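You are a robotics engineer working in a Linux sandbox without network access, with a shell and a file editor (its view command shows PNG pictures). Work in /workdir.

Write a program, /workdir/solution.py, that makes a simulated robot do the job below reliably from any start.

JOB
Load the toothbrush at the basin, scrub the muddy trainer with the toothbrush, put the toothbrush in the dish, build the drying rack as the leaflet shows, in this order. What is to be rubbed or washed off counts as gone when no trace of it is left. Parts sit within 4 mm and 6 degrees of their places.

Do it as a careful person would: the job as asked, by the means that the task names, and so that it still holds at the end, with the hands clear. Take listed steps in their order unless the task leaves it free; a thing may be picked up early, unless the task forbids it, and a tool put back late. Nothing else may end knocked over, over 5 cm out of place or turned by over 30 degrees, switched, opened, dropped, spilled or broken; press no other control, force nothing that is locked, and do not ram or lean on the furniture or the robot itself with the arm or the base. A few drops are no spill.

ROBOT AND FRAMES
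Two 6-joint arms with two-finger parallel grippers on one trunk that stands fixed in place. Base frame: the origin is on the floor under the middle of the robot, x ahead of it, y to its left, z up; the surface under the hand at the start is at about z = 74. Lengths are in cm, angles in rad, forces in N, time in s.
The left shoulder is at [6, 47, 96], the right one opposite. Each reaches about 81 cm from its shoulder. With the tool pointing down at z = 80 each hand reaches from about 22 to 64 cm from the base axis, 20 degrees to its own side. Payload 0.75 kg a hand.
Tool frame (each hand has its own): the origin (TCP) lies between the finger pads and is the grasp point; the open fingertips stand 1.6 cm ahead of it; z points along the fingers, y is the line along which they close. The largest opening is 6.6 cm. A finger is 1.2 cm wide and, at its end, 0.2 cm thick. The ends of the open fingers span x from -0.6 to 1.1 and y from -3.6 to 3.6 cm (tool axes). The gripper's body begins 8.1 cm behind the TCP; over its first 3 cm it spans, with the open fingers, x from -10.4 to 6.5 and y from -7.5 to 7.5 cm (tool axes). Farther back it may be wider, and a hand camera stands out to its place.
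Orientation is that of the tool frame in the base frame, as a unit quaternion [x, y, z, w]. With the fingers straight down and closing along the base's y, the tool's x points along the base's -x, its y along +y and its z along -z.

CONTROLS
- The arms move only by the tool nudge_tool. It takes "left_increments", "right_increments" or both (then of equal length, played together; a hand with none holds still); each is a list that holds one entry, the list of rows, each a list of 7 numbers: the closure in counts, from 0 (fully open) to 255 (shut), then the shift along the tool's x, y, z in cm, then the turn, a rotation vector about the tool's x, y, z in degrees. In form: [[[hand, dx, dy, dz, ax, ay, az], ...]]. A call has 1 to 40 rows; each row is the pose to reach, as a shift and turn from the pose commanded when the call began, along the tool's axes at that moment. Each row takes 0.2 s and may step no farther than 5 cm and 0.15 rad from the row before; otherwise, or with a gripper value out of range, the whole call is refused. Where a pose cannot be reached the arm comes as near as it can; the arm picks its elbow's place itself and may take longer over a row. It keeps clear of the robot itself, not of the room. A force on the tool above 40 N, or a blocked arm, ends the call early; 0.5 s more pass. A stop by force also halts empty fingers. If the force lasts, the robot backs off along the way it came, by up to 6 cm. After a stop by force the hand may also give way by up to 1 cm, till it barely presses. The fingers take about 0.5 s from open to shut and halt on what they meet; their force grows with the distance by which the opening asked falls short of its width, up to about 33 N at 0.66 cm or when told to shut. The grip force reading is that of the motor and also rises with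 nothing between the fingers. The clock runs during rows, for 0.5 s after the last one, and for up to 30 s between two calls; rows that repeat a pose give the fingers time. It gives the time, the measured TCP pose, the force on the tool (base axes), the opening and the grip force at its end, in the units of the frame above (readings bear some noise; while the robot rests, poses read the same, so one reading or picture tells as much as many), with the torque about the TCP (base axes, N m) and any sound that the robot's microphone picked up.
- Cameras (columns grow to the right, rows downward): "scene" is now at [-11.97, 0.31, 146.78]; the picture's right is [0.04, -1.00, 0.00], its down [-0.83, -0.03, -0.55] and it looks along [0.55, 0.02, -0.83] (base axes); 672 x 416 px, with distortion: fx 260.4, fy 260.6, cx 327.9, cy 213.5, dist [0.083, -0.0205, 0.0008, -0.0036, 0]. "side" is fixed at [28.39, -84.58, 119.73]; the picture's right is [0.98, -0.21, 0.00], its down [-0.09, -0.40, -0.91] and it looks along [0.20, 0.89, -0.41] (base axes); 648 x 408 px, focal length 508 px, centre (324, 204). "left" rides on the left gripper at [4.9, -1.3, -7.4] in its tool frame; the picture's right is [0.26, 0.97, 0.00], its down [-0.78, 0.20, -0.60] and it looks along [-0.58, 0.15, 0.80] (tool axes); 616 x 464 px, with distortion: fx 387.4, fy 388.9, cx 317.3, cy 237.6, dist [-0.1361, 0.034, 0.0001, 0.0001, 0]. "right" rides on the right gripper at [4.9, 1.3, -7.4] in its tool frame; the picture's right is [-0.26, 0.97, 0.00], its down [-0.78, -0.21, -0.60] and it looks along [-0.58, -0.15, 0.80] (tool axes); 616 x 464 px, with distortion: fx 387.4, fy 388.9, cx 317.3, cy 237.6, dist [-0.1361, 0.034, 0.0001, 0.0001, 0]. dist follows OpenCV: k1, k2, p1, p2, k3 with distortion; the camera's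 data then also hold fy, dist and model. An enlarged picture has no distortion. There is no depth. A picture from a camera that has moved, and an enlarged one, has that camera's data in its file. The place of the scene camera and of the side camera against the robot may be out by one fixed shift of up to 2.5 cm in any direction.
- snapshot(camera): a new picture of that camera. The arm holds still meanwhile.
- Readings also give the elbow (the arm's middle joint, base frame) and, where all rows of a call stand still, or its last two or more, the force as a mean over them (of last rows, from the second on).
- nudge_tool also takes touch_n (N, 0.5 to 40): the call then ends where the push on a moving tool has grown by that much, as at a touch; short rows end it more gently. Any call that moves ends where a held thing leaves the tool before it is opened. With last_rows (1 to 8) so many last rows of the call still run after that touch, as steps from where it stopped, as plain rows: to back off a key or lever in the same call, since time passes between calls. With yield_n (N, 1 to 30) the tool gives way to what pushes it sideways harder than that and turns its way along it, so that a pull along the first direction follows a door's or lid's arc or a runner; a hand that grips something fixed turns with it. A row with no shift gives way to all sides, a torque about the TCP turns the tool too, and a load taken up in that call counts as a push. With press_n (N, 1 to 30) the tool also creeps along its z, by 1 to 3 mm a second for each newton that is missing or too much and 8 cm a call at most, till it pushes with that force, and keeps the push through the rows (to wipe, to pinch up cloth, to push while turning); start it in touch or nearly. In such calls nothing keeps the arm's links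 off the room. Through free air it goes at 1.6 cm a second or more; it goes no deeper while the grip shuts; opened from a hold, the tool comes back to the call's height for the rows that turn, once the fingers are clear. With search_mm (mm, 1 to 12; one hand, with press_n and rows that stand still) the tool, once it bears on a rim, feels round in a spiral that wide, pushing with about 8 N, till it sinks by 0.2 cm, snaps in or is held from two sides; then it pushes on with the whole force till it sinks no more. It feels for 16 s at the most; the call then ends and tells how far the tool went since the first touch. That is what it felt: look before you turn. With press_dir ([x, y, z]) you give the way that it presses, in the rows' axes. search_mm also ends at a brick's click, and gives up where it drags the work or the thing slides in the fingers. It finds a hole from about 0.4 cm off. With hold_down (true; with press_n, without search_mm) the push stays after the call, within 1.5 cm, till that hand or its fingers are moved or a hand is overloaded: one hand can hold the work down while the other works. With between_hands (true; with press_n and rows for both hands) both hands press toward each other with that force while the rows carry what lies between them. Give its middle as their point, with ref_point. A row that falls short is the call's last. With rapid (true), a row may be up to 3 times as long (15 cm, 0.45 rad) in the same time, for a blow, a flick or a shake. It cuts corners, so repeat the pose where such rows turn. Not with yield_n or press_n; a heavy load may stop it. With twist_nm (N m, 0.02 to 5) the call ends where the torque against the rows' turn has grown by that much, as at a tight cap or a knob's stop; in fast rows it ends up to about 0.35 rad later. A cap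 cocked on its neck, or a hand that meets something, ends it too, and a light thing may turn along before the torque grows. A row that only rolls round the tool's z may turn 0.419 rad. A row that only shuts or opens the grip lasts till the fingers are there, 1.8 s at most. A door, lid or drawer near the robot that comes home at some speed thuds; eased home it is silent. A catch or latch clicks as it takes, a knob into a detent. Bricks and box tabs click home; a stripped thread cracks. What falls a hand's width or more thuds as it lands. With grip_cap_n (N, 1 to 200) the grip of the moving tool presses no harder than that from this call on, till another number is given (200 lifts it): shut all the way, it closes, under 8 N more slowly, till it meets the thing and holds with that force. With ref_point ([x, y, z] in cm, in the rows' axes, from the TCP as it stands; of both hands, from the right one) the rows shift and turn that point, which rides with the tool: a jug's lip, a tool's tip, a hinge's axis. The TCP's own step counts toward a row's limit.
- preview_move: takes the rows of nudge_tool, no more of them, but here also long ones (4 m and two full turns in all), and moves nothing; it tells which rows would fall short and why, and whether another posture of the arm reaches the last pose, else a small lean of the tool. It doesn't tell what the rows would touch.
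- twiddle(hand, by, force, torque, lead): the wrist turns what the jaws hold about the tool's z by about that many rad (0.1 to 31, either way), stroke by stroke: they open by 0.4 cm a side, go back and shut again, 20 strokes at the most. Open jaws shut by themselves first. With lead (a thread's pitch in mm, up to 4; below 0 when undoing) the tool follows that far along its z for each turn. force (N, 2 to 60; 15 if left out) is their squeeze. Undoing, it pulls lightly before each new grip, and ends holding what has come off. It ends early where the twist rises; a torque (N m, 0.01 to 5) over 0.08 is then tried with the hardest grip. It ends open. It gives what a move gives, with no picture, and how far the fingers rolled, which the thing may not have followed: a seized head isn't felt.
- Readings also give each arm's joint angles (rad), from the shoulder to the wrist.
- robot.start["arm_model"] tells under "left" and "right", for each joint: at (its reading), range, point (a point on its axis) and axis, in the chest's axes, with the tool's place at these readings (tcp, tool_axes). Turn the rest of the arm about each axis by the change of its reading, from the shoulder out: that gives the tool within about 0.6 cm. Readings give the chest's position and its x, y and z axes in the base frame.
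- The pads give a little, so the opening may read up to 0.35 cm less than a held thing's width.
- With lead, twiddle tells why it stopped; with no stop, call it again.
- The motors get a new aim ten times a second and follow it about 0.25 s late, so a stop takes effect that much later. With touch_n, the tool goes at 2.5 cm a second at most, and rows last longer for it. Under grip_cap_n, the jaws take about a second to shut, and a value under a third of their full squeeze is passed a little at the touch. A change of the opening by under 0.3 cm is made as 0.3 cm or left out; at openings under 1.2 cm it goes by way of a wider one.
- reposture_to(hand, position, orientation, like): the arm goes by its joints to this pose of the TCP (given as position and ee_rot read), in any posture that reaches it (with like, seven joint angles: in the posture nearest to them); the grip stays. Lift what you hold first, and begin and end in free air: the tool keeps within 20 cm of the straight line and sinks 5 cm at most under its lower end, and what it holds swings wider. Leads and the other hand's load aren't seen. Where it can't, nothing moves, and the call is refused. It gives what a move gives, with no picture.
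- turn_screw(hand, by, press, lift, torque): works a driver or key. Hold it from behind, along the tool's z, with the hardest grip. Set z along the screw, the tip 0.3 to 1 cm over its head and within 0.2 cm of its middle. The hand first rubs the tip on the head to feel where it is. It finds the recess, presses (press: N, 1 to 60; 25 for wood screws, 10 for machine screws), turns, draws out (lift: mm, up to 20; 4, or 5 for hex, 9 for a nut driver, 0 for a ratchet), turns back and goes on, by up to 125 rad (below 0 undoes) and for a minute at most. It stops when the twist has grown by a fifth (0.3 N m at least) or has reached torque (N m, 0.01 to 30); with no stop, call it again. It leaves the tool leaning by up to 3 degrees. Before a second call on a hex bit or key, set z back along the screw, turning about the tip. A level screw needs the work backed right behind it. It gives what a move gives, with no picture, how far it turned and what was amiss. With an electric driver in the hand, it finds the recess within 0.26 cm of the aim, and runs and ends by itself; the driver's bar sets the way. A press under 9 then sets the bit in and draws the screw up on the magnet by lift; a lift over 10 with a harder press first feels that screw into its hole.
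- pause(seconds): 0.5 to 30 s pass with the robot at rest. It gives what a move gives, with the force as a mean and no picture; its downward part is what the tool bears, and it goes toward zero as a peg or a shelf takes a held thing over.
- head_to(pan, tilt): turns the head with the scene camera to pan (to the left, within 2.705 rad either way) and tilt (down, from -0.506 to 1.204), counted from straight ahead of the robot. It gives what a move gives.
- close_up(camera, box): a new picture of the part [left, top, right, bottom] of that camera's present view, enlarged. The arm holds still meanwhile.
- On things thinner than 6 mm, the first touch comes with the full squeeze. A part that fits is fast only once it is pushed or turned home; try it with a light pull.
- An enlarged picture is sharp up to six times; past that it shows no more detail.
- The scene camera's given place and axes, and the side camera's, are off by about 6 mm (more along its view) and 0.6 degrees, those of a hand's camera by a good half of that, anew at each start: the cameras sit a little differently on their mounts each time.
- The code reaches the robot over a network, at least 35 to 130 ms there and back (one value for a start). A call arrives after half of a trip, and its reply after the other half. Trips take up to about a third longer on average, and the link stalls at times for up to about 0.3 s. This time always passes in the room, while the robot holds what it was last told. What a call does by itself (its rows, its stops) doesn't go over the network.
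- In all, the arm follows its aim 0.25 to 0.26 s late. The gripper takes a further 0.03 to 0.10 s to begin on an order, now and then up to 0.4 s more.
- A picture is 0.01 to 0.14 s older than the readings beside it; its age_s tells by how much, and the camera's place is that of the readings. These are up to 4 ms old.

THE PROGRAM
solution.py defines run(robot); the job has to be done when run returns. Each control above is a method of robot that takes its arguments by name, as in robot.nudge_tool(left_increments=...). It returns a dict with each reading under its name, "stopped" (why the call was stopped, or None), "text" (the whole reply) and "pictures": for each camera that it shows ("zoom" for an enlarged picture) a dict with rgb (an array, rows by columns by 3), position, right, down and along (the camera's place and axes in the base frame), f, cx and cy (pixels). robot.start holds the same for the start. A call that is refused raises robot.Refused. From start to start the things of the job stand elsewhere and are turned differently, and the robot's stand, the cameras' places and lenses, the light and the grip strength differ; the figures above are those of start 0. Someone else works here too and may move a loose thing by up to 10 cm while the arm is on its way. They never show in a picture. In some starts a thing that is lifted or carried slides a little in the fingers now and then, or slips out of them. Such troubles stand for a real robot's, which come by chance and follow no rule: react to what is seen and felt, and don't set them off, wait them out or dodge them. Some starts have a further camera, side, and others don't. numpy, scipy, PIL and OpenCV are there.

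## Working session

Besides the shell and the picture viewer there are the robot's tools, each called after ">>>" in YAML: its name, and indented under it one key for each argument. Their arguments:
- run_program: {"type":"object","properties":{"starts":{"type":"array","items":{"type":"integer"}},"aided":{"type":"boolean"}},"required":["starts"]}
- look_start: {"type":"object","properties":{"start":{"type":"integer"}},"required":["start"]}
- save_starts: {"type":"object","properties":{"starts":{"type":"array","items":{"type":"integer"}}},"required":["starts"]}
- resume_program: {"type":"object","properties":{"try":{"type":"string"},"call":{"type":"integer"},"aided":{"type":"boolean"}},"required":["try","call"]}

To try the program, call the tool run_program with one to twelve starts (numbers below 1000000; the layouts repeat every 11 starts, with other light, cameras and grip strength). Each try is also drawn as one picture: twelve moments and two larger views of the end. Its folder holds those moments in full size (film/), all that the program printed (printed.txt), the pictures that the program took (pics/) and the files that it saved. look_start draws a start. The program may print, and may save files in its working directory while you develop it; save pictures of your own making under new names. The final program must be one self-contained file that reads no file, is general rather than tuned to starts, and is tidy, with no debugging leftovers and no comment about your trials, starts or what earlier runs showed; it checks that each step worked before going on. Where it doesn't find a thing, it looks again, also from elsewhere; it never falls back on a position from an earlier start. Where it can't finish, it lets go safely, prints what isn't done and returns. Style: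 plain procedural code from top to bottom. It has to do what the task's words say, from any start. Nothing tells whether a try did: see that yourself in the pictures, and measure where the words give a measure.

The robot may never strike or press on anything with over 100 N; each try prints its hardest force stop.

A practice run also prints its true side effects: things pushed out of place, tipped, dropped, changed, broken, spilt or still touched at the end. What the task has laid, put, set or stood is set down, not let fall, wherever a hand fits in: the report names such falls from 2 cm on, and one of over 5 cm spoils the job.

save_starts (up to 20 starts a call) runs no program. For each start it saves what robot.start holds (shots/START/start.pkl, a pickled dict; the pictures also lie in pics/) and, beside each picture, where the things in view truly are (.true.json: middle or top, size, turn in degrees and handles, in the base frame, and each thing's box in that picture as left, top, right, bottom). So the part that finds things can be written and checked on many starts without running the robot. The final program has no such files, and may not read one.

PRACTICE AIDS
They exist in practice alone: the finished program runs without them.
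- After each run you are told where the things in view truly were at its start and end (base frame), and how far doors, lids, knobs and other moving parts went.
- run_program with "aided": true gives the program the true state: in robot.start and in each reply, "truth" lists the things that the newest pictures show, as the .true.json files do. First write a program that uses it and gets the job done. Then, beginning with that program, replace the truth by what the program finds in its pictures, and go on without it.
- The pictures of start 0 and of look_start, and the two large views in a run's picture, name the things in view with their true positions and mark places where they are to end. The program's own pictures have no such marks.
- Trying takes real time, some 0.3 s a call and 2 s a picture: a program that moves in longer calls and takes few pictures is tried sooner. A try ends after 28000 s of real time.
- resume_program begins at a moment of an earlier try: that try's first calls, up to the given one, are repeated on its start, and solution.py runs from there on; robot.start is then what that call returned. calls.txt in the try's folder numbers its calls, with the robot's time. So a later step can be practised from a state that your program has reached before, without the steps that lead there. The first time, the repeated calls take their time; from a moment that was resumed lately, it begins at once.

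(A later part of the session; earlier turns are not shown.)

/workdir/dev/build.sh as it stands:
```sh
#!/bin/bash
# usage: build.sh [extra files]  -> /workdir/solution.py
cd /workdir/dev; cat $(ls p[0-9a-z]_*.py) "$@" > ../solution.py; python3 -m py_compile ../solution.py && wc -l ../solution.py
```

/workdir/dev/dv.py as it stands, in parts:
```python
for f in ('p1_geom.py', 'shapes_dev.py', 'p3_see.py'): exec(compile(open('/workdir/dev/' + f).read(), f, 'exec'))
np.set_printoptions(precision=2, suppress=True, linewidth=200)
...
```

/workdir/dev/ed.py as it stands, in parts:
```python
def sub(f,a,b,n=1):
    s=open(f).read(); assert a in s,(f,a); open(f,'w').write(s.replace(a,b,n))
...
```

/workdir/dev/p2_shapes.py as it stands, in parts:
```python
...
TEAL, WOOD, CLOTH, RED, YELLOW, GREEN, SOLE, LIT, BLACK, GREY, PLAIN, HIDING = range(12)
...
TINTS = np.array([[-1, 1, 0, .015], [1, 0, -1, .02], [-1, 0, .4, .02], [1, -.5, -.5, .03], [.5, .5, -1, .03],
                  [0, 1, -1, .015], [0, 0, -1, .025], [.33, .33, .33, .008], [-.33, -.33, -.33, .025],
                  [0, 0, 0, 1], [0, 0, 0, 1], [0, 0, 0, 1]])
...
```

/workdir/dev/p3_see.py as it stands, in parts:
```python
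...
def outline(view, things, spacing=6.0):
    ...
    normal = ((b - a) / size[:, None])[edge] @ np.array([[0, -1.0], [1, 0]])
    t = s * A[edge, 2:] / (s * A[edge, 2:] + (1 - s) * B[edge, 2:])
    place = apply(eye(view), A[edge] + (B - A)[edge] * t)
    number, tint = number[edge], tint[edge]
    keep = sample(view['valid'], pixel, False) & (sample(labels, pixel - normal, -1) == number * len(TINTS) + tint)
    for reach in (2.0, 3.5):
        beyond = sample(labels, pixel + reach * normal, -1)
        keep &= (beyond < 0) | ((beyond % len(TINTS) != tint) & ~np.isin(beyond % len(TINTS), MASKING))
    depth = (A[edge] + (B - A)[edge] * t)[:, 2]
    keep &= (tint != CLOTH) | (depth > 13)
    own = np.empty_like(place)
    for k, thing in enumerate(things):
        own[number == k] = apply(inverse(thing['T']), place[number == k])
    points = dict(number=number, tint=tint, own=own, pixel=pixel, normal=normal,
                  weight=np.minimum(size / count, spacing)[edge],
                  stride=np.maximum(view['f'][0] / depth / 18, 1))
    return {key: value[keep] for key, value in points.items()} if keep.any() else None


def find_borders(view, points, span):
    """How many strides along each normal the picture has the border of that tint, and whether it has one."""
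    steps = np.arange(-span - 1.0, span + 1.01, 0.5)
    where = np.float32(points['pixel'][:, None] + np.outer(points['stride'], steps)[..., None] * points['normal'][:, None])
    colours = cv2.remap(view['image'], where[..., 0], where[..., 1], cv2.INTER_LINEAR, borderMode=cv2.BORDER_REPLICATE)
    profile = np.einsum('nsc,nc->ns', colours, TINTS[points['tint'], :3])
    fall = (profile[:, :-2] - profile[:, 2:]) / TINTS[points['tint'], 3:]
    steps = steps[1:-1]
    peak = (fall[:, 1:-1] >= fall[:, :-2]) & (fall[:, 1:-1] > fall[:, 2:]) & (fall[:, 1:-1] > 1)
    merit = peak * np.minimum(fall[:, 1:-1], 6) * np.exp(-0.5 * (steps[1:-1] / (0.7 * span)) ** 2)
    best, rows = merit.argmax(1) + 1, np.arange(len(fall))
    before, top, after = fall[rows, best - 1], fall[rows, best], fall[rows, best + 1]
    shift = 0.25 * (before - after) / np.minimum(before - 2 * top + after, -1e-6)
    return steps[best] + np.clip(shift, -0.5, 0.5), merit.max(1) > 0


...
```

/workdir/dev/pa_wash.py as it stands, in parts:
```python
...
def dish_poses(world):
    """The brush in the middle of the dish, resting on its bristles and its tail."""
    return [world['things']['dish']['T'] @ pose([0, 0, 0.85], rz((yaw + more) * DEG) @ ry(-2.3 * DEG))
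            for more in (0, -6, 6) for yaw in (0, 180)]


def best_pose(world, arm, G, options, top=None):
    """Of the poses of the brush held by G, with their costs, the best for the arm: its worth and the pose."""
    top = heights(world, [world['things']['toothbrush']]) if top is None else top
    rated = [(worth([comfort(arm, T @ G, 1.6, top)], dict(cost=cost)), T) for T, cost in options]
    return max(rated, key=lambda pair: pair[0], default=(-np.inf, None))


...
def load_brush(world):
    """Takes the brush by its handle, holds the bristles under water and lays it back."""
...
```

```bash
cd /workdir/dev; cat p8_grasp.py p9_carry.py pa_wash.py pb_job.py
```

```text
# ---------------------------------------------------------------- choosing grasps

def pointing_at(place, R, opening, depth):
    """The tool turned as R, pointing at the place, with its open fingers reaching so deep below it."""
    lowest = (finger_points(opening) @ R[2]).min()
    return pose(np.array(place) - R[:, 2] * (lowest + depth) / R[2, 2], R)


def grasps_of(thing):
    """Ways to take the thing: the tool's pose in its frame, the opening, the width held and what speaks against it."""
    kind, found = thing['kind'], []

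    def add(place, R, opening, depth, width, cost, final=True):
        G = inverse(thing['lying']) @ pointing_at(apply(thing['lying'], place), R, opening, depth)
        found.append(dict(G=G, opening=opening, width=width, cost=cost, final=final))

    for yaw in (0, 180):
        for pitch in range(-55, 56, 5):
            slant = (pitch / 50) ** 2
            if kind == 'brush':
                add((7.3, 0, 0.48), aim(yaw, pitch), 3.0, 0.5, 1.2, 0.5 * slant + 0.2)
                for x in (-5.5, -3.5, -1.5):
                    add((x, 0, 0.35), aim(yaw, pitch), 3.0, 1.0 if abs(pitch) < 30 else 0.7, 1.1, 0.3 * slant - 0.03 * x)
            elif kind == 'rail' and abs(pitch) <= 45:
                for y, lean in box((-7, -3.5, 0, 3.5, 7), (-15, 0, 15), [0])[:, :2]:
                    add((0, y, 0), aim(yaw + 90, pitch, lean), 2.8, 0.75, 1.2,
                        0.4 * slant + (y / 8) ** 2 + abs(lean) / 40)
            elif kind == 'insole' and abs(pitch) <= 45:
                add((-2, thing['side'] * 0.2, 0.2), aim(yaw, pitch), OPEN, 1.3, 5.3, 0.6 * slant)
            elif kind == 'trainer' and abs(pitch) <= 40:
                for wall, lean in ((thing['side'], 19), (-thing['side'], 14)):
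                    R = rx(wall * lean * DEG) @ aim(yaw, pitch)
                    add((-5.2, wall * 2.5, 7.0), R, 2.3, 1.3, 0.35, 0.6 * slant)
            elif kind == 'frame':
                for x in (-3, 0, 3):
                    add((x, 0, 12.2), aim(yaw, pitch), 3.2, 0.45, 1.4, 0.8 * slant + abs(x) / 5)
                    add((x, 0, 5.2), aim(yaw, pitch), 3.2, 0.45, 1.4, 0.4 * slant + abs(x) / 10, False)
                for x, lean in box((-6, 6), (-15, 0, 15), [0])[:, :2]:
                    add((x, 0, 8.7), aim(yaw + 90, pitch, lean), 3.2, 0.45, 1.4, 0.4 * slant + 0.5 + abs(lean) / 20, False)
    tree = cKDTree(thing['skin'])
    return [grasp for grasp in found if tree.query(apply(grasp['G'], BODY_SKIN))[0].min() > 1.2]


def backed(T, distance):
    """T drawn up between the open fingers' planes; drawn straight back where the fingers lie over each other."""
    way = np.array([0, 0, 1]) - T[:3, 1] * T[2, 1] if abs(T[2, 1]) < 0.7 else -T[:3, 2]
    return moved(T, way / length(way) * distance)


def comfort(arm, T, opening, top):
    """How well the arm gets down to T with this opening, by reach and room: under 0 not at all, 1 at best."""
    reach = min(ease(arm, T), ease(arm, backed(T, 3)) + 0.15)
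    if reach <= 0:
        return -1.0
    if above(top, apply(T, finger_points(opening))) < 0.05:
        return -1.0
    return min(reach / 0.6, (above(top, arm_points(arm, joints_to(arm, T))) - 0.3) / 1.5, 1.0)


def worth(comforts, grasp):
    return -np.inf if min(comforts) <= 0 else -sum((1 - value) ** 2 for value in comforts) - grasp['cost']


def holds(world, thing, T, top, among=None):
    """The arms and grasps that can take or leave the thing at T, with their comfort."""
    among = among or [(arm, grasp) for arm in world['arms'].values() for grasp in thing['grasps']]
    rated = [(arm, grasp, comfort(arm, T @ grasp['G'], grasp['opening'], top)) for arm, grasp, *_ in among]
    return sorted([hold for hold in rated if hold[2] > 0], key=lambda hold: -worth(hold[2:], hold[1]))


def best_between(world, thing, options, T, top):
    """Of the holds at one end of a move, the best that also serves at its other end T: worth, arm, grasp."""
    rated = [(worth([value, comfort(arm, T @ grasp['G'], grasp['opening'], top)], grasp), arm, grasp)
             for arm, grasp, value in options]
    return max(rated, key=lambda option: option[0], default=(-np.inf, None, None))


def stopovers(world, thing, goal):
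    """Free places where the thing can be left on its way, to be taken anew: on the rack, else on the table."""
    things, kind, found = world['things'], thing['kind'], []
    if kind in ('trainer', 'insole'):
        tray = things['tray']['T']
        top = heights(world, [other for other in things.values() if other is thing or other['kind'] != kind], 1.0)
        found += [(tray @ pose([0, y, goal[2, 3] - TABLE]), top)
                  for y in ((-5.6, 5.6) if kind == 'trainer' else np.arange(-6.0, 6.1, 1.5))]
    if kind != 'insole':
        lying = pose([0, 0, 0.6], thing['T'][:3, :3]) if kind == 'brush' else thing['lying']
        top = heights(world, [thing], 2.0)
        found += [(pose([x, y, TABLE], rz(yaw * DEG)) @ lying, top) for x in range(30, 60, 4) for y in range(-48, 49, 4)
                  for yaw in ((-20, 0, 20) if kind == 'trainer' else range(0, 360, 30))]
    return [T for T, top in found if above(top, apply(T, thing['skin'])) > -0.3]


def next_move(world, thing, goals):
    """The arm and the grasp with which to take the thing, and the pose to bring it to: a goal or a stopover."""
    top = heights(world, [thing])
    here = holds(world, thing, thing['T'], top)
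    final = [hold for hold in here if hold[1]['final']]
    best = max([(*best_between(world, thing, final, goal, top), goal) for goal in goals], key=lambda move: move[0])
    if best[0] < -0.9:
        among = [(arm, grasp) for arm in world['arms'].values() for grasp in thing['grasps'] if grasp['final']]
        there = [hold for goal in goals for hold in some_of(holds(world, thing, goal, top, among), 6)]
        for T in stopovers(world, thing, goals[0]):
            second = best_between(world, thing, there, T, top)[0] - 0.6 - length(gap(thing['T'], T)[:3]) / 200
            if second > best[0]:
                first, arm, grasp = best_between(world, thing, some_of(here, 12), T, top)
                best = max(best, (0.5 * first + second, arm, grasp, T), key=lambda move: move[0])
    note('move', thing['name'], best[0])
    if best[0] == -np.inf:
        raise Mishap("no arm can bring the %s to its place" % thing['name'])
    return best[1:]


def some_of(options, count):
    """For each arm, so many of the holds, spread over the better ones."""
    chosen = []
    for hand in SIDE:
        own = [hold for hold in options if hold[0]['hand'] == hand][:4 * count]
        chosen += own[::len(own) // count + 1]
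    return chosen


# ---------------------------------------------------------------- keeping track of the things

LOOSE = np.r_[[0.4] * 3, [3 * DEG] * 3]


def spread_of(thing):
    """How a thing may differ from where it is thought to be: flat on its support, unless that is in doubt."""
    return ON_TABLE / 2 if thing['flat'] else LOOSE


def measure(world, thing, spread):
    """Fits the thing to an enlarged picture of the scene. Tells whether it is there."""
    things, before = [thing] + [other for other in known(world) if other is not thing], thing['T']
    view = scene_view(world, corners_of(thing))
    if thing['kind'] == 'tray':
        result = fit([view], things, [(thing, spread)], (6, 4, 3, 3))
    else:
        result = fit([view], things, [(thing, spread)], (20, 14, 8, 5, 3, 3))
    note('measure', thing['name'], gap(before, thing['T']) * U, result['share'][0], int(result['seen'][0]), versus(world, thing, [view], things))
    if result['share'][0] < 0.55:
        thing['T'] = before
    return result['share'][0] >= 0.55


def search(world, thing, view):
    """Searches the table for a thing that isn't where it was. Tells whether it has found it."""
    plan, before = plan_view([view]), thing['T']
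    maps = likeness(plan)
    strike_out(plan, maps, [other for other in known(world) if other is not thing])
    score, thing['T'] = spot(plan, maps, thing)
    note('search', thing['name'], score, gap(before, thing['T']) * U)
    if score > 0.2 and thing['kind'] == 'tray':
        seat_tray([scene_view(world, corners_of(thing))], thing)
    if score > 0.2 and measure(world, thing, ON_TABLE):
        thing['flat'] = True
        return True
    thing['T'] = before
    return False


def review(world):
    """With the arms parked, measures anew whatever looks other than before, and searches for what has gone."""
    view, things = scene_view(world), known(world)
    change = np.abs(cv2.GaussianBlur(view['image'] - world['view']['image'], (0, 0), 1)).max(-1) * view['valid']
    owners = paint(view, things)[0] // len(TINTS)
    world['view'] = view
    changed = [thing for number, thing in enumerate(things) if (change[owners == number] > 0.08).sum() > 8]
    changed += [thing for thing in things if thing['lost'] and not any(thing is other for other in changed)]
    for thing in changed:
        thing['lost'] = not measure(world, thing, ON_TABLE / 2)
    for thing in changed:
        thing['lost'] = thing['lost'] and not search(world, thing, view)


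def at_hand(world, name):
    thing = world['things'][name]
    if thing['lost']:
        raise Mishap('the %s is not found' % name)
    return thing


# ---------------------------------------------------------------- taking and leaving

IN_HAND = np.r_[[0.25] * 3, [7 * DEG] * 3]
BRUSH_IN_HAND = np.array([0.25, 0.1, 0.25, 0.3 * DEG, 9 * DEG, 2 * DEG])
SQUEEZE = dict(insole=8)


def about(thing, T, spread):
    """The covariance of the thing's pose, if it may shift so far along the axes of T and turn so far about them."""
    A = np.kron(np.eye(2), T[:3, :3])
    A[:3, 3:] = np.cross(T[:3, :3].T, thing['T'][:3, 3] - T[:3, 3]).T
    return A @ np.diag(spread ** 2) @ A.T


def look(world, arm, thing):
    """Fits the hand and the thing to the hand's picture and an enlarged one of the scene."""
    held, spread = thing is arm['held'], spread_of(thing)
    if held:
        spread = about(thing, tool(arm), BRUSH_IN_HAND if thing['kind'] == 'brush' else IN_HAND)
    views = [hand_view(world, arm), scene_view(world, corners_of(thing))]
    body, before = views[0]['body'], thing['T']
    things = [thing] + [other for other in known(world) if other is not thing and not other['lost']]
    pinched = held and thing['kind'] == 'trainer'
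    unsure = np.hypot(doubt(arm, arm['q']), np.r_[[0.1] * 3, [0.2 * DEG] * 3])
    result = fit(views, things, [(body, unsure), (thing, spread)], (20, 16, 12, 8, 5, 3, 3), things[pinched:])
    note('look', thing['name'], 'hand', gap(tool(arm), body['T']) * U, 'thing', gap(before, thing['T']) * U, result['share'][0], int(result['seen'][0]), versus(world, thing, views, things))
    if not pinched and (result['share'][0] < 0.55 or result['seen'][0] < 100):
        thing['T'], thing['lost'] = before, True
        raise Mishap("the %s isn't seen where it should be" % thing['name'])
    thing['lost'] = False
    arm['looks'].append(dict(q=arm['q'], T=body['T'], cover=result['cover'][:6, :6]))
    calibrate(arm)
    if pinched:
        thing['T'] = tool(arm) @ inverse(arm['grasp'])
    elif held:
        arm['grasp'] = inverse(thing['T']) @ tool(arm)


def pick(world, arm, thing, grasp):
    """Takes the thing and lifts it a little."""
    goal, arm['opening'] = thing['T'] @ grasp['G'], grasp['opening']
    hover = corners_of(thing)[:, 2].max() + 1.5 - apply(goal, finger_points(grasp['opening']))[:, 2].min()
    travel(world, arm, within_reach(arm, backed(goal, hover)))
    look(world, arm, thing)
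    goal = thing['T'] @ grasp['G']
    glide(world, arm, backed(goal, hover - 1))
    glide(world, arm, goal, 1.0)
    settle(world, arm, goal, 0.12)
    note('at grasp', gap(tool(arm), goal) * U)
    set_jaws(world, arm, 0, grip_cap_n=SQUEEZE.get(thing['kind'], 200))
    note('width', arm['width'], gap(tool(arm), goal) * U)
    if not 0.4 * grasp['width'] < arm['width'] < grasp['width'] + 0.5:
        set_jaws(world, arm, grasp['opening'])
        thing['lost'] = True
        raise Mishap('the fingers have missed the %s' % thing['name'])
    arm.update(held=thing, held_width=arm['width'], grasp=inverse(thing['T']) @ tool(arm), source=thing['T'],
               release=grasp['opening'])
    glide(world, arm, raised(tool(arm), 2), 0.7, False)
    if thing['kind'] != 'trainer':
        look(world, arm, thing)


def let_go(world, arm, T):
    """Opens the fingers on the thing that rests at T, and draws them off it."""
    arm['held'].update(T=T, lost=True)
    arm['held'] = None
    set_jaws(world, arm, arm['release'])
    glide(world, arm, backed(tool(arm), 6), 1.0, False)


def put(world, arm, goal, blind=False):
    """Sets the held thing down at the goal."""
    thing = arm['held']
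    travel(world, arm, within_reach(arm, raised(goal @ arm['grasp'], 3)), 2.0)
    try:
        look(world, arm, thing)
    except Mishap:
        if not blind:
            raise
    glide(world, arm, raised(goal @ arm['grasp'], 1.0), 1.0)
    settle(world, arm, raised(goal @ arm['grasp'], 0.5), 0.08)
    glide(world, arm, raised(goal @ arm['grasp'], -0.15), 0.5, False)
    note('down', gap(thing['T'], goal) * U)
    let_go(world, arm, goal)


def fit_in(world, arm, goal, depth):
    """Lowers the held part into sockets or forks of that depth; where it catches, lifts it and aims anew."""
    thing, tray = arm['held'], world['things']['tray']
    seat = inverse(tray['T']) @ goal
    travel(world, arm, within_reach(arm, raised(goal @ arm['grasp'], depth + 2.5)), 2.0)
    for x, y in ((0, 0), (0, 0), (0, 0.15), (0, -0.15), (0.15, 0), (-0.15, 0), (0, 0.3), (0, -0.3)):
        look(world, arm, thing)
        goal = tray['T'] @ pose([x, y, 0]) @ seat
        settle(world, arm, raised(goal @ arm['grasp'], depth + 0.4), 0.15)
        look(world, arm, thing)
        settle(world, arm, raised(goal @ arm['grasp'], depth + 0.35), 0.04)
        note('over', gap(goal, thing['T']) * U)
        glide(world, arm, raised(goal @ arm['grasp'], depth - 0.75), 0.4, False)
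        look(world, arm, thing)
        sunk = (corners_of(thing) - corners_of(thing, goal))[:, 2]
        note('entered', gap(goal, thing['T']) * U, sunk.max())
        if sunk.max() < depth - 0.3:
            glide(world, arm, raised(tool(arm), -sunk.mean() - 0.2), 0.5, False)
            note('down', gap(goal, thing['T']) * U)
            let_go(world, arm, tray['T'] @ seat)
            return
        glide(world, arm, raised(tool(arm), 1.8), 0.5, False)
    raise Mishap("the %s doesn't go in" % thing['name'])


def park(world, arm):
    if not arm['parked']:
        travel(world, arm, parking(arm), 4.0)
        swing_to(world, arm, joints_to(arm, parking(arm)))
        arm['parked'] = True


def withdraw(world):
    """Sets down what is held where it came from, and parks the arms."""
    for arm in world['arms'].values():
        if arm['held']:
            put(world, arm, arm['source'], True)
        park(world, arm)


# ---------------------------------------------------------------- washing

BRISTLES = np.array([7.55, 0, -0.75])
TOE = box(np.arange(5.5, 11.1, 0.1), np.arange(-3.0, 3.01, 0.1), [0])[:, :2].reshape(56, 61, 2)


def on_upper(trainer, spots):
    """The points of the trainer's upper over these spots of its own ground plan, in the base frame."""
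    rows = np.array([np.interp(spots[:, 0], UPPER[:, 0], column) for column in UPPER.T]).T
    z = [np.interp(trainer['side'] * y, row[2:7], row[9:14]) for y, row in zip(spots[:, 1], rows)]
    return apply(trainer['T'], np.c_[spots, z])


def find_mud(world, trainer):
    """The spots of the trainer's toe that are browner than its cloth."""
    points = on_upper(trainer, TOE.reshape(-1, 2))
    view = scene_view(world, points)
    pixels = np.float32(project(view, points)).reshape(TOE.shape)
    colours = cv2.GaussianBlur(cv2.remap(view['image'], pixels[..., 0], pixels[..., 1], cv2.INTER_LINEAR), (0, 0), 1.5)
    brown = (colours[..., 0] - colours[..., 2]) / (colours[..., 0] + colours[..., 2] + 1e-6)
    cap = np.linalg.norm((TOE - (8.2, 0)) / (2.0, 2.1), axis=-1) < 1
    if not sample(view['valid'], pixels[cap], False).all():
        raise Mishap("the %s's toe is hidden" % trainer['name'])
    brown -= np.percentile(brown[cap], 10)
    muddy = cap & (brown > 0.12)
    note('mud', int(muddy.sum()), brown[cap].max(), TOE[muddy].mean(0) if muddy.any() else '', mud_picture(world, colours, brown, cap))
    return TOE[muddy]


def dip_poses(world):
    """The brush with its bristles under water and its handle clear of the basin's rim, each pose with its cost."""
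    brush = world['things']['toothbrush']
    top, centre = heights(world, [brush], 0.5), world['things']['basin']['T'][:3, 3] + (0, 0, 1.8)
    found = [(pose(centre + beyond * rz(yaw * DEG)[:, 0], rz(yaw * DEG) @ ry(dip * DEG) @ rx(roll * DEG)) @ pose(-BRISTLES),
              (roll / 70) ** 2 + (yaw / 200) ** 2) for beyond, dip in ((-1.5, 42), (0, 35), (1.8, 29))
             for yaw in range(-120, 121, 15) for roll in range(-48, 49, 12)]
    return [(T, cost) for T, cost in found if above(top, apply(T, brush['skin'])) > 0.3]


def scrub_poses(world, trainer, spot):
    """The brush across the toe with its bristles a little over the spot and its handle clear, each pose with its cost."""
    brush = world['things']['toothbrush']
    point, ahead, behind = apply(inverse(trainer['T']), on_upper(trainer, spot + np.array([[0, 0], [1.2, 0], [-1.2, 0]])))
    sloping = trainer['T'] @ pose(point + (0, 0, 1), ry(np.arctan2(behind[2] - ahead[2], 2.4)))
    top, handle = heights(world, [brush], 1.5), brush['skin'][brush['skin'][:, 0] < 0.5]
    found = [(sloping @ pose(R=rz(side * (90 + more) * DEG)) @ pose(-BRISTLES), abs(more) / 60 + 0.1 * (side < 0))
             for side in (1, -1) for more in (-15, 0, 15, 30, 45)]
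    return [(T, cost) for T, cost in found if above(top, apply(T, handle)) > 1.5]


def dish_poses(world):
    """The brush in the middle of the dish, resting on its bristles and its tail."""
    return [world['things']['dish']['T'] @ pose([0, 0, 0.85], rz((yaw + more) * DEG) @ ry(-2.3 * DEG))
            for more in (0, -6, 6) for yaw in (0, 180)]


def best_pose(world, arm, G, options, top=None):
    """Of the poses of the brush held by G, with their costs, the best for the arm: its worth and the pose."""
    top = heights(world, [world['things']['toothbrush']]) if top is None else top
    rated = [(worth([comfort(arm, T @ G, 1.6, top)], dict(cost=cost)), T) for T, cost in options]
    return max(rated, key=lambda pair: pair[0], default=(-np.inf, None))


def reached(world, arm, options):
    """The best of these poses for the brush as it is held."""
    value, T = best_pose(world, arm, arm['grasp'], options)
    if value == -np.inf:
        raise Mishap("the toothbrush doesn't get there as it is held")
    return T


def brush_hold(world, T, by_head, needs):
    """The worth, arm and grasp of the best hold on the brush at T that reaches a pose in each of the lists."""
    brush = world['things']['toothbrush']
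    top, best = heights(world, [brush]), (-np.inf, None, None)
    among = [(arm, grasp) for arm in world['arms'].values() for grasp in brush['grasps']
             if (grasp['G'][0, 3] > 4) == by_head]
    for arm, grasp, value in holds(world, brush, T, top, among):
        total = worth([value], grasp)
        for options, least in needs:
            if total > best[0]:
                total += max(best_pose(world, arm, grasp['G'], options, top)[0], least)
        best = max(best, (total, arm, grasp), key=lambda hold: hold[0])
    return best


def load_brush(world):
    """Takes the brush by its handle, holds the bristles under water and lays it back."""
    brush, basin = at_hand(world, 'toothbrush'), at_hand(world, 'basin')
    _, arm, grasp = brush_hold(world, brush['T'], False, [(dip_poses(world), -np.inf)])
    if arm is None:
        raise Mishap('no arm can bring the toothbrush to the basin')
    pick(world, arm, brush, grasp)
    in_basin = inverse(pose(basin['T'][:3, 3])) @ reached(world, arm, dip_poses(world))
    travel(world, arm, within_reach(arm, raised(pose(basin['T'][:3, 3]) @ in_basin @ arm['grasp'], 7)))
    look(world, arm, basin)
    look(world, arm, brush)
    goal = reached(world, arm, [(pose(basin['T'][:3, 3]) @ in_basin, 0)]) @ arm['grasp']
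    glide(world, arm, raised(goal, 6), 1.0)
    glide(world, arm, goal, 1.0)
    take_readings(world, world['robot'].pause(seconds=2))
    look(world, arm, brush)
    world['wet'] = apply(brush['T'], BRISTLES)[2] < TABLE + WATER - 0.6
    note('under water', TABLE + WATER - apply(brush['T'], BRISTLES)[2])
    glide(world, arm, raised(tool(arm), 7), 1.0)
    take_readings(world, world['robot'].pause(seconds=1.5))
    put(world, arm, arm['source'])
    return world['wet']


def stroke(world, arm, trainer, spot, R):
    """Strokes over the spot, the tool turned as R, toward the tip of the toe: that way the trainer isn't pushed off."""
    start, end = on_upper(trainer, spot + np.array([[-1.3, 0], [1.4, 0]])) - R @ apply(inverse(arm['grasp']), BRISTLES)
    places = [start + (0, 0, 0.7), start - (0, 0, 0.35), end - (0, 0, 0.55), end + (0, 0, 0.7)] * 6
    glide(world, arm, pose(start + (0, 0, 1), R), 1.0)
    follow(world, arm, [joints_to(arm, pose(place, R)) for place in places], 1.0, False)
    glide(world, arm, pose(start + (0, 0, 6), R), 1.0, False)


def scrub(world):
    """Takes the wet brush by its head, where it can press, and scrubs till no mud is left, and then a little more."""
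    brush, trainer = at_hand(world, 'toothbrush'), at_hand(world, 'right trainer')
    if not world['wet']:
        load_brush(world)
        return False
    if 'patch' not in world:
        spots = find_mud(world, trainer)
        if not len(spots):
            raise Mishap('no mud is seen on the trainer')
        world['patch'], world['finish'] = spots.mean(0), [(0.7, 0), (0, 0)]
    needs = [(scrub_poses(world, trainer, world['patch']), -np.inf), ([(T, 0) for T in dish_poses(world)], -1)]
    _, arm, grasp = brush_hold(world, brush['T'], True, needs)
    if arm is None:
        raise Mishap('no arm can bring the toothbrush to the trainer')
    pick(world, arm, brush, grasp)
    T = reached(world, arm, scrub_poses(world, trainer, world['patch']))
    travel(world, arm, raised(T @ arm['grasp'], 5))
    R = (T @ arm['grasp'])[:3, :3]
    for bout in range(10):
        look(world, arm, trainer)
        look(world, arm, brush)
        spots = find_mud(world, trainer)
        if not len(spots) and not world['finish']:
            value, T = best_pose(world, arm, arm['grasp'], [(T, 0) for T in dish_poses(world)])
            put(world, arm, T if value > -np.inf else arm['source'])
            return True
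        bare = apply(arm['grasp'], finger_points(arm['width']))[:, 2].min() - BRISTLES[2]
        note('bare', bare, gap(T, brush['T'])[3:] / DEG)
        if bare < 0.25 or length(gap(T, brush['T'])[3:]) > 15 * DEG:
            break
        stroke(world, arm, trainer, spots.mean(0) if len(spots) else world['patch'] + world['finish'].pop(), R)
    else:
        world['wet'] = False
    put(world, arm, arm['source'])
    return False


# ---------------------------------------------------------------- the job

DEPTHS = dict(frame=2.4, rail=1.3)


def places(world, kind):
    """Where the leaflet puts the parts of a kind: for each place, the poses that are alike there."""
    tray, half = world['things']['tray']['T'], pose(R=rz(np.pi))
    if kind == 'trainer':
        return [[tray @ pose([0, y, 0.82])] for y in (-5.6, 5.6)]
    if kind == 'frame':
        return [[tray @ pose([0, y, 0.4]), tray @ pose([0, y, 0.4]) @ half] for y in (-13.2, 13.2)]
    if kind == 'rail':
        return [[tray @ pose([x, 0, 16.1]), tray @ pose([x, 0, 16.1]) @ half] for x in (6, -6)]
    return [[tray @ pose([0, y, 16.7])] for y in (5.6, -5.6)]


def misplaced(thing, goals):
    """How far the thing is from the nearest goal, in cm; ten degrees count as one."""
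    steps = [gap(thing['T'], goal) for goal in goals]
    return min(max(length(step[:3]), length(step[3:]) / DEG / 10) for step in steps)


def bring(world, thing, goals, within):
    """Moves the thing once: to a goal or to a stopover. Tells whether it was there already."""
    note('==', thing['name'], 'off by', misplaced(thing, goals), thing['lost'])
    if misplaced(thing, goals) < within:
        return True
    arm, grasp, T = next_move(world, thing, goals)
    note(arm['hand'], grasp['G'][:3, 3], grasp['G'][:3, 2], T[:3, 3])
    pick(world, arm, thing, grasp)
    if thing['kind'] in DEPTHS and any(T is goal for goal in goals):
        fit_in(world, arm, T, DEPTHS[thing['kind']])
    else:
        put(world, arm, T)
    return False


def put_brush_away(world):
    at_hand(world, 'dish')
    return bring(world, at_hand(world, 'toothbrush'), dish_poses(world), 1.2)


def place_part(world, name, number):
    thing, _ = at_hand(world, name), at_hand(world, 'tray')
    return bring(world, thing, places(world, thing['kind'])[number], 0.25)


def persist(world, step, *arguments):
    """Tries a step till it tells that it is done."""
    for _ in range(7):
        try:
            withdraw(world)
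            review(world)
            if step(world, *arguments):
                return True
        except Mishap as mishap:
            print('Trying again:', mishap)
            note('MISHAP', mishap)
    return False


def steps_of_job(world):
    frames = sorted(('frame1', 'frame2'), key=lambda name: world['things'][name]['T'][1, 3])
    rails = sorted(('rail1', 'rail2'), key=lambda name: -world['things'][name]['T'][1, 3])
    parts = ('right trainer', 'left trainer', *frames, *rails, 'left insole', 'right insole')
    return [('loading the toothbrush', load_brush), ('scrubbing the trainer', scrub),
            ('putting the toothbrush in the dish', put_brush_away)] + [
        ('placing the ' + name, place_part, name, number % 2) for number, name in enumerate(parts)]
```

```bash
cd /workdir/dev; cat d_aid.py t_dev.py dv2.py n.sh ed.py; ls ../runs/022_start0 | head -30
```

```text
# ---- development aids
import pickle, time
np.set_printoptions(precision=2, suppress=True, linewidth=200)
def truth_poses(truth):
    out = {}; seen = set()
    for t in truth:
        n = t['name']
        if 'centre' not in t or 'yaw' not in t or (n, tuple(t['centre'])) in seen: continue
        seen.add((n, tuple(t['centre']))); c = np.array(t['centre']); a = t['yaw'] * DEG; g = np.r_[c[:2], TABLE]
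        if n == 'rack tray': out['tray'] = pose(g, rz(a + np.pi / 2))
        if n == 'side frame': out['frame' + '12'['frame1' in out]] = pose(c, rz(a - np.pi / 2) @ rx(np.pi / 2)) @ pose([0, 0, -8.25])
        if n == 'cross rail': out['rail' + '12'['rail1' in out]] = pose(c, rz(a + np.pi / 2))
        if 'washed insole' in n: out[n.split()[0] + ' insole'] = pose(c, rz(a)) @ pose([4.85, -(.3 if 'left' in n else -.3), -.2])
        if 'trainer' in n: out['left trainer' if 'washed' in n else 'right trainer'] = pose(g, rz(a))
        if n == 'toothbrush': out['toothbrush'] = pose(c + [0, 0, .03], rz(a))
        if n == 'basin': out['basin'] = pose(g)
        if n == 'dish': out['dish'] = pose(g, rz(a + np.pi / 2))
    return out
NOTES = []; T0 = time.time()
def note(*a):
    line_ = ' '.join(('%.2f' % x if isinstance(x, float) else str(x)) for x in a)
    NOTES.append(line_)
    with open('notes.txt', 'a') as f: f.write('%4d ' % (time.time() - T0) + line_ + '\n')
class Spy:
    """records every call for offline replay"""
    def __init__(self, robot):
        self.r = robot; self.start = robot.start; self.Refused = robot.Refused; self.log = [('start', {}, dict(robot.start))]; self.truth = robot.start.get('truth')
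    def __getattr__(self, n):
        f = getattr(self.r, n)
        def g(**k):
            r = f(**k); self.log.append((n, k, dict(r))); self.last = r; return r
        return g
    def dump(self): pickle.dump(self.log, open('log.pkl', 'wb'))
def save_world(world, name):
    pickle.dump({k: v for k, v in world.items() if k != 'robot'}, open(name + '.pkl', 'wb'))
    note('saved', name, 'after call', len(world['robot'].log) - 1)
U = np.array([1, 1, 1, 57.3, 57.3, 57.3])
LOOKS = []
def versus(world, thing, views, things):
    """saves the overlay and compares with the truth"""
    ims = []
    for v in views:
        im = np.clip(215 * np.maximum(v['image'], 0) ** .75, 0, 255).astype(np.uint8); im[~v['valid']] //= 2
        p = outline(v, things, 5.0)
        if p is not None:
            off, f = find_borders(v, p, 3)
            for q, o, ff in zip(p['pixel'], off, f): cv2.circle(im, tuple(np.int32(np.rint(q * 8))), 7, (0, 255, 0) if ff and abs(o) < 1.8 else (255, 0, 0), -1, cv2.LINE_AA, 3)
        ims.append(cv2.resize(im, (int(im.shape[1] * 416 / im.shape[0]), 416), interpolation=cv2.INTER_AREA))
    n = world.get('calls', 0) + len(world['robot'].log) - 1
    cv2.imwrite('look_%03d.jpg' % n, np.hstack(ims)[:, :, ::-1])
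    ts = [t for r in world['robot'].log[-len(views):] if r != 0 for t in r[2].get('truth', []) if 'centre' in t and t['name'] == TRUE_NAME(thing['name'])]
    tr = [t for r in world['robot'].log if r != 0 for t in r[2].get('truth', []) if t['name'] == 'rack tray']
    if not ts or not tr: return '#%d' % n
    c = centre_of(thing) - np.r_[world['things']['tray']['T'][:2, 3] - tr[-1]['centre'][:2], 0]; t = min(ts, key=lambda t: length(c - t['centre']))
    return '#%d err %s yaw %.1f/%s tilt %.1f/%s' % (n, c - t['centre'], heading(thing['T']) / DEG, t.get('yaw'), np.arccos(min(thing['T'][2, 2], 1)) / DEG, t.get('tilt'))
def TRUE_NAME(name):
    return {'right trainer': 'muddy trainer', 'left trainer': 'washed trainer', 'left insole': 'left washed insole', 'right insole': 'right washed insole'}.get(name, 'side frame' if 'frame' in name else 'cross rail' if 'rail' in name else name)
def centre_of(thing):
    return apply(thing['T'], {'trainer': (0, 0, 5.3), 'frame': (0, 0, 8.25), 'insole': (-4.85, .3 * thing['side'], .2)}.get(thing['kind'], (0, 0, 0)))
def save_world(world, name):
    n = world.get('calls', 0) + len(world['robot'].log) - 1
    pickle.dump(dict({k: v for k, v in world.items() if k != 'robot'}, calls=n), open(name + '.pkl', 'wb'))
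    note('saved', name, 'after call', n)
def load_world(robot, run, name):
    world = pickle.load(open('/workdir/runs/%s/%s.pkl' % (run, name), 'rb')); world['robot'] = robot
    fresh = new_things()
    world.setdefault('wet', True)
    for n, t in world['things'].items():
        t['shape'] = fresh[n]['shape']; t['grasps'] = grasps_of(t)
        for k, v in fresh[n].items(): t.setdefault(k, v)
    return world
def slim(world):
    w = {k: v for k, v in world.items() if k not in ('robot', 'view')}
    w['things'] = {n: {k: v for k, v in t.items() if k not in ('grasps', 'shape', 'skin')} for n, t in world['things'].items()}
    w['arms'] = {h: dict(a, held=a['held'] and w['things'][a['held']['name']]) for h, a in world['arms'].items()}
    w['scene'] = dict(world['scene'], lens=dict(world['scene']['lens'], rgb=np.zeros(world['scene']['lens']['rgb'].shape[:2] + (0,))))
    return w
plain_look = look
def look(world, arm, thing, *a, **k):
    if 'offline_look' not in world['robot'].__dict__:
        n = len(world['robot'].log) - 1
        pickle.dump((slim(world), arm['hand'], thing['name'], a, k, n), open('look_%03d.pkl' % (n + 2 + world.get('calls', 0)), 'wb'))
    return plain_look(world, arm, thing, *a, **k)
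def mud_picture(world, colours, brown, cap):
    n = world.get('calls', 0) + len(world['robot'].log) - 1
    a = np.clip(300 * np.maximum(colours, 0) ** .75, 0, 255); b = np.repeat(np.clip(brown * 600, 0, 255)[..., None], 3, 2); b[~cap, 2] = 120; b[cap & (brown > .12), 1:] = 0
    cv2.imwrite('mud_%03d.png' % n, cv2.resize(np.uint8(np.vstack([a[::-1, ::-1], b[::-1, ::-1]])), None, fx=3, fy=3)[:, :, ::-1])
    return '#%d' % n

RESUME = ('021_start0', 'w1')
LAST = 99
def run(robot):
    robot = Spy(robot)
    try:
        if RESUME: world = load_world(robot, *RESUME)
        else:
            world = new_world(robot); get_ready(world); world['steps'] = [s[:1] + (s[1].__name__,) + s[2:] for s in steps_of_job(world)]; world['next'] = 0; save_world(world, 'w0')
        for k, (label, step, *arguments) in list(enumerate(world['steps']))[world['next']:LAST]:
            if not persist(world, globals()[step], *arguments): print('NOT DONE', label); break
            world['next'] = k + 1; save_world(world, 'w%d' % (k + 1))
        withdraw(world)
    except Mishap as e: print('TROUBLE', e)
    finally: robot.dump()
import pickle,json,glob,sys,time
for f in sorted(glob.glob('/workdir/dev/p[0-9a-z]_*.py'))+['/workdir/dev/d_aid.py']:
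    exec(compile(open(f).read(),f,'exec'))
np.set_printoptions(precision=2, suppress=True, linewidth=200)
def tone(view,gain=1.): return np.clip(215*gain*np.maximum(view['image'],0)**.75,0,255).astype(np.uint8)
def overlay(view, things, span=4, gain=1.0, scale=1):
    im = cv2.resize(tone(view,gain), None, fx=scale, fy=scale)
    p = outline(view, things, 4.0)
    if p is not None:
        off, f = find_borders(view, p, span)
        for q, o, ff in zip(p['pixel'], off, f):
            cv2.circle(im, tuple(np.int32(np.rint(((q + .5) * scale - .5) * 8))), 6, (0, 255, 0) if ff and abs(o) < 1.8 else (255, 0, 0), -1, cv2.LINE_AA, 3)
    return im
def wire(view,things,gain=1.,scale=1):
    im = cv2.resize(tone(view,gain), None, fx=scale, fy=scale)
    for n,t,p,_ in paint(view,things)[1]: cv2.polylines(im,[np.int32(((p+.5)*scale-.5)*8)],True,(255,255,0),1,cv2.LINE_AA,3)
    return im
def show(ims, n=2, name='/workdir/m.png'):
    if not isinstance(ims, list): ims = [ims]; n = 1
    h = max(i.shape[0] for i in ims); w = max(i.shape[1] for i in ims); W = np.zeros((h * ((len(ims) + n - 1) // n), w * n, 3), np.uint8)
    for k, i in enumerate(ims): W[k // n * h:k // n * h + i.shape[0], k % n * w:k % n * w + i.shape[1]] = i
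    cv2.imwrite(name, W[:, :, ::-1])
def read_pose(r, h): return pose(r[h + '_position'], Rotation.from_quat(r[h + '_ee_rot']).as_matrix())
#!/bin/bash
# notes of a run, shortened
cd /workdir/runs/$1*${2:+_start$2}; grep -v Warn printed.txt; cat notes.txt | sed 's/hand \[[^]]*\]//; s/  */ /g' | grep -v ' localise\| refit' | cut -c1-170
def sub(f,a,b,n=1):
    s=open(f).read(); assert a in s,(f,a); open(f,'w').write(s.replace(a,b,n))
def swap(f,start,end,new):
    s=open(f).read(); a=s.index(start); b=s.index(end,a) if end else len(s); open(f,'w').write(s[:a]+new+s[b:])
calls.txt
film
film.png
log.pkl
look_081.jpg
look_085.jpg
look_085.pkl
look_091.jpg
look_091.pkl
look_094.jpg
look_094.pkl
look_096.jpg
look_096.pkl
look_103.jpg
look_103.pkl
look_105.jpg
look_105.pkl
look_112.jpg
look_112.pkl
look_114.jpg
look_114.pkl
look_121.jpg
look_121.pkl
look_123.jpg
look_123.pkl
look_130.jpg
look_130.pkl
look_132.jpg
look_132.pkl
look_136.jpg
```

View /workdir/runs/022_start0/look_179.jpg

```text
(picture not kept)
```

```bash
cd /workdir/dev; python3 - <<'E'
from ed import *
sub('p3_see.py',"""    depth = (A[edge] + (B - A)[edge] * t)[:, 2]
    keep &= (tint != CLOTH) | (depth > 13)
""","""    depth = (A[edge] + (B - A)[edge] * t)[:, 2]
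    keep &= (tint != CLOTH) | (depth > 13)
    mix = np.where((tint == GREEN) & (beyond >= 0) & (beyond % len(TINTS) == YELLOW), TEAL, tint)
""")
sub('p3_see.py',"points = dict(number=number, tint=tint, own=own,","points = dict(number=number, tint=tint, mix=mix, own=own,")
sub('p3_see.py',"TINTS[points['tint'], :3])","TINTS[points['mix'], :3])")
sub('p3_see.py',"TINTS[points['tint'], 3:]","TINTS[points['mix'], 3:]")
sub('pa_wash.py',"""    if not world['wet']:
        load_brush(world)
""","""    if world.get('clean'):
        return True
    if not world['wet']:
        load_brush(world)
""")
sub('pa_wash.py',"""            value, T = best_pose(world, arm, arm['grasp'], [(T, 0) for T in dish_poses(world)])
""","""            world['clean'] = True
            value, T = best_pose(world, arm, arm['grasp'], [(T, 0) for T in dish_poses(world)])
""")
E
./build.sh d_aid.py t_dev.py
```

```text
1789 ../solution.py
```

>>> resume_program:
  try: "021_start0"
  call: 77
  aided: true

```text
start 0: the program ran to its end; ended at 790 s after 500 calls; force stops 0; side effects: none; picture: runs/023_start0/film.png
truly, at the start (base frame, cm): toothbrush middle [51.9, 53.9, 76.0], turned 5.0 degrees; basin middle [67.3, 40.6, 77.0], turned -162.0 degrees; muddy trainer middle [35.5, 33.7, 79.3], turned 3.0 degrees; dish top [34.3, 61.7, 74.4], turned -88.0 degrees; rack tray middle [33.9, 10.9, 75.4], turned -89.0 degrees; side frame middle [63.0, 18.8, 74.6], turned 88.0 degrees; cross rail middle [37.3, -8.7, 74.9], turned -2.0 degrees; side frame middle [61.8, -2.9, 74.6], turned 92.0 degrees; cross rail middle [38.0, -15.4, 74.9], turned 0.0 degrees; washed trainer middle [35.0, 45.5, 79.3], turned 0.0 degrees; left washed insole middle [35.8, -23.7,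 75.8], turned 1.0 degrees; right washed insole middle [36.0, -35.5, 75.8], turned 1.0 degrees; insole ball middle [44.9, -23.7, 75.8], turned to -0.0 degrees (shut -50.0, open 65.0); insole toe middle [50.2, -24.0, 75.8], turned to 0.0 degrees (shut -50.0, open 65.0); brush rest middle [50.0, 53.7, 75.1], turned -85.0 degrees; insole rest middle [42.4, -29.5, 74.8], turned -89.0 degrees
truly, at the end (base frame, cm): toothbrush middle [34.3, 61.7, 74.9], turned 3.0 degrees; basin middle [67.3, 40.6, 77.0], turned -162.0 degrees; muddy trainer middle [33.7, 5.4, 80.2], turned 3.0 degrees; dish top [34.3, 61.7, 74.4], turned -88.0 degrees; rack tray middle [33.9, 11.0, 75.4], turned -89.0 degrees; side frame middle [33.5, 24.2, 82.6], turned 92.0 degrees; cross rail middle [39.8, 11.2, 90.2], turned -89.0 degrees; side frame middle [34.2, -2.2, 82.7], turned -89.0 degrees; cross rail middle [27.9, 11.0, 90.2], turned 92.0 degrees; washed trainer middle [33.6, 16.7, 80.2], turned 0.0 degrees; left washed insole middle [35.8, -23.5, 75.8], turned 0.0 degrees; right washed insole middle [36.0, -35.6, 75.8], turned 1.0 degrees; dish middle [34.3, 61.7, 74.8], turned -88.0 degrees; brush rest middle [50.0, 53.7, 75.1], turned -85.0 degrees
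truly, parts that move: insole ball turns from -50 (shut) to 65 (open) degrees: -0 at the start, -0 to -0 on the way, -0 at the end; insole toe turns from -50 (shut) to 65 (open) degrees: 0 at the start, -3.4 to 0.4 on the way, 0 at the end; insole ball turns from -50 (shut) to 65 (open) degrees: -0 at the start, -0.2 to 4.3 on the way, -0 at the end; insole ball turns from -50 (shut) to 65 (open) degrees: -0 at the start, -0 to -0 on the way, -0 at the end; insole toe turns from -50 (shut) to 65 (open) degrees: 0 at the start, 0 to 0 on the way, 0 at the end; insole toe turns from -50 (shut) to 65 (open) degrees: 0 at the start, 0 to 0 on the way, 0 at the end; insole ball turns from -50 (shut) to 65 (open) degrees: 0 at the start, 0 to 0 on the way, -0 at the end; insole ball turns from -50 (shut) to 65 (open) degrees: -0.1 at the start, -0.1 to 0.9 on the way, -0 at the end
Trying again: the right trainer isn't seen where it should be
Trying again: the fingers have missed the left insole
Trying again: the fingers have missed the left insole
Trying again: the fingers have missed the left insole
Trying again: the fingers have missed the left insole
Trying again: the fingers have missed the left insole
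Trying again: the fingers have missed the left insole
Trying again: the fingers have missed the left insole
NOT DONE placing the left insole
```

```bash
cd /workdir/dev; ./n.sh 023 | grep -n "saved\|==\|MISHAP\|over\|entered\|down\|width\|move" | cut -c1-170
```

```text
14: 15 width 1.14 [ 0.04 0.04 -0.04 0.1 -0. -0.01]
37: 133 down [ 0.34 0.11 -0.02 0.12 0.35 0.21]
42: 149 width 1.14 [-0.07 0.02 0.05 -0.15 0.02 -0.09]
52: 204 down [-0.08 -0.05 -0.06 -0.23 0.08 -0.31]
53: 207 saved w2 after call 187
56: 211 == toothbrush off by 0.17 False
57: 211 saved w3 after call 192
58: 212 == right trainer off by 28.47 False
59: 212 move right trainer -0.00
62: 216 MISHAP the right trainer isn't seen where it should be
67: 221 == right trainer off by 30.20 False
68: 221 move right trainer -0.00
72: 231 width 0.34 [ 0.02 0.07 -0.03 0.08 -0.09 0.3 ]
74: 256 down [-0.21 0.07 -0.09 0.4 0.21 -0.16]
78: 264 == right trainer off by 0.28 False
79: 264 move right trainer -0.00
83: 273 width 0.34 [-0.04 0.16 -0.11 0.07 0.05 0.27]
85: 293 down [-0.05 0.12 0.05 0.13 0.19 0.27]
88: 301 == right trainer off by 0.21 False
89: 301 saved w4 after call 256
90: 302 == left trainer off by 28.98 False
91: 302 move left trainer -0.00
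95: 308 width 0.34 [ 0.02 -0.11 0.17 0.01 -0.07 -0.53]
97: 334 down [-0.05 -0.05 -0.11 0.34 0.12 -0.35]
100: 342 == left trainer off by 0.11 False
101: 342 saved w5 after call 282
102: 343 == frame2 off by 28.35 False
103: 344 move frame2 -1.51
107: 358 width 1.29 [-0.07 0.17 -0.02 -0.2 0.03 0.39]
110: 376 down [-0.24 0.03 -0.22 0.23 0.67 -0.1 ]
113: 383 == frame2 off by 47.31 False
114: 384 move frame2 -0.00
118: 393 width 1.29 [ 0.05 0.08 0.01 0.12 -0.16 -0.04]
122: 418 over [ 0.15 0.08 2.94 0.3 0.1 -0.29]
124: 421 entered [-0.06 0.06 1.6 0.07 -0.16 0.25] 1.62
125: 425 down [-0.02 0.13 -0.11 0.16 -0.5 0.28]
129: 438 == frame2 off by 0.06 False
130: 438 saved w6 after call 354
131: 439 == frame1 off by 29.86 False
132: 440 move frame1 -0.73
136: 450 width 1.29 [-0.02 -0.04 -0.02 -0.07 0.09 -0.4 ]
139: 470 down [ 0.02 0.1 0.08 0.08 -0.02 0.07]
141: 477 == frame1 off by 24.20 False
142: 477 move frame1 -0.00
146: 484 width 1.29 [ 0.03 -0.08 0.11 -0.22 -0.07 -0.23]
150: 506 over [-0.16 0. 2.65 0.13 0.42 -0.11]
152: 510 entered [ 0.1 0.01 1.81 0.07 -0.27 0.07] 1.84
153: 513 down [ 0.14 -0.03 -0.06 -0.13 -0.18 0.21]
156: 523 == frame1 off by 0.06 False
157: 523 saved w7 after call 416
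158: 524 == rail2 off by 25.12 False
159: 524 move rail2 -0.52
163: 536 width 1.06 [ 0. 0.1 0.01 0.32 0.03 -0.03]
167: 560 over [-0.02 0.04 1.71 0.15 0.19 -0.21]
169: 564 entered [-0.08 -0.01 0.62 -0.09 0.51 -0.16] 0.64
170: 566 down [-0. 0.11 0.16 0.44 0.15 -0.05]
177: 578 == rail2 off by 0.04 False
178: 578 saved w8 after call 456
179: 579 == rail1 off by 31.93 False
180: 580 move rail1 -0.08
184: 588 width 1.06 [ 0.03 -0.04 0.06 -0.25 0.01 -0.06]
188: 610 over [ 0.09 0.17 1.42 0.36 -0.31 0.08]
190: 614 entered [-0.11 0.01 0.54 0.18 -0.1 0.1 ] 0.59
191: 618 down [-0.1 0.26 0.22 1.01 -0.22 0.1 ]
198: 630 == rail1 off by 0.15 False
199: 630 saved w9 after call 493
200: 630 == left insole off by 43.66 False
201: 630 move left insole -0.84
205: 639 width 5.97 [ 0.12 -0.01 -0. -0.21 -0.23 0.2 ]
206: 640 MISHAP the fingers have missed the left insole
208: 645 == left insole off by 43.61 False
209: 645 move left insole -0.84
213: 655 width 5.97 [ 0.06 0.01 -0.1 0.14 -0.13 0.07]
214: 656 MISHAP the fingers have missed the left insole
216: 660 == left insole off by 43.58 False
217: 660 move left insole -0.84
221: 669 width 5.97 [-0.09 -0.11 0.02 -0.42 0.13 -0.05]
222: 670 MISHAP the fingers have missed the left insole
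224: 675 == left insole off by 43.45 False
225: 675 move left insole -0.83
229: 684 width 5.97 [-0.01 0.03 0.04 -0.1 -0.14 -0.24]
230: 685 MISHAP the fingers have missed the left insole
232: 689 == left insole off by 43.42 False
233: 689 move left insole -0.84
237: 700 width 5.97 [ 0.04 0.19 0.12 0.29 -0.31 0.26]
238: 701 MISHAP the fingers have missed the left insole
240: 706 == left insole off by 43.56 False
241: 706 move left insole -0.84
245: 714 width 5.97 [ 0.07 0.14 -0.03 0.04 0.01 -0.25]
246: 715 MISHAP the fingers have missed the left insole
248: 720 == left insole off by 43.62 False
249: 720 move left insole -0.84
253: 728 width 5.97 [ 0.16 0.01 0.15 -0.04 -0.27 -0.07]
254: 729 MISHAP the fingers have missed the left insole
```

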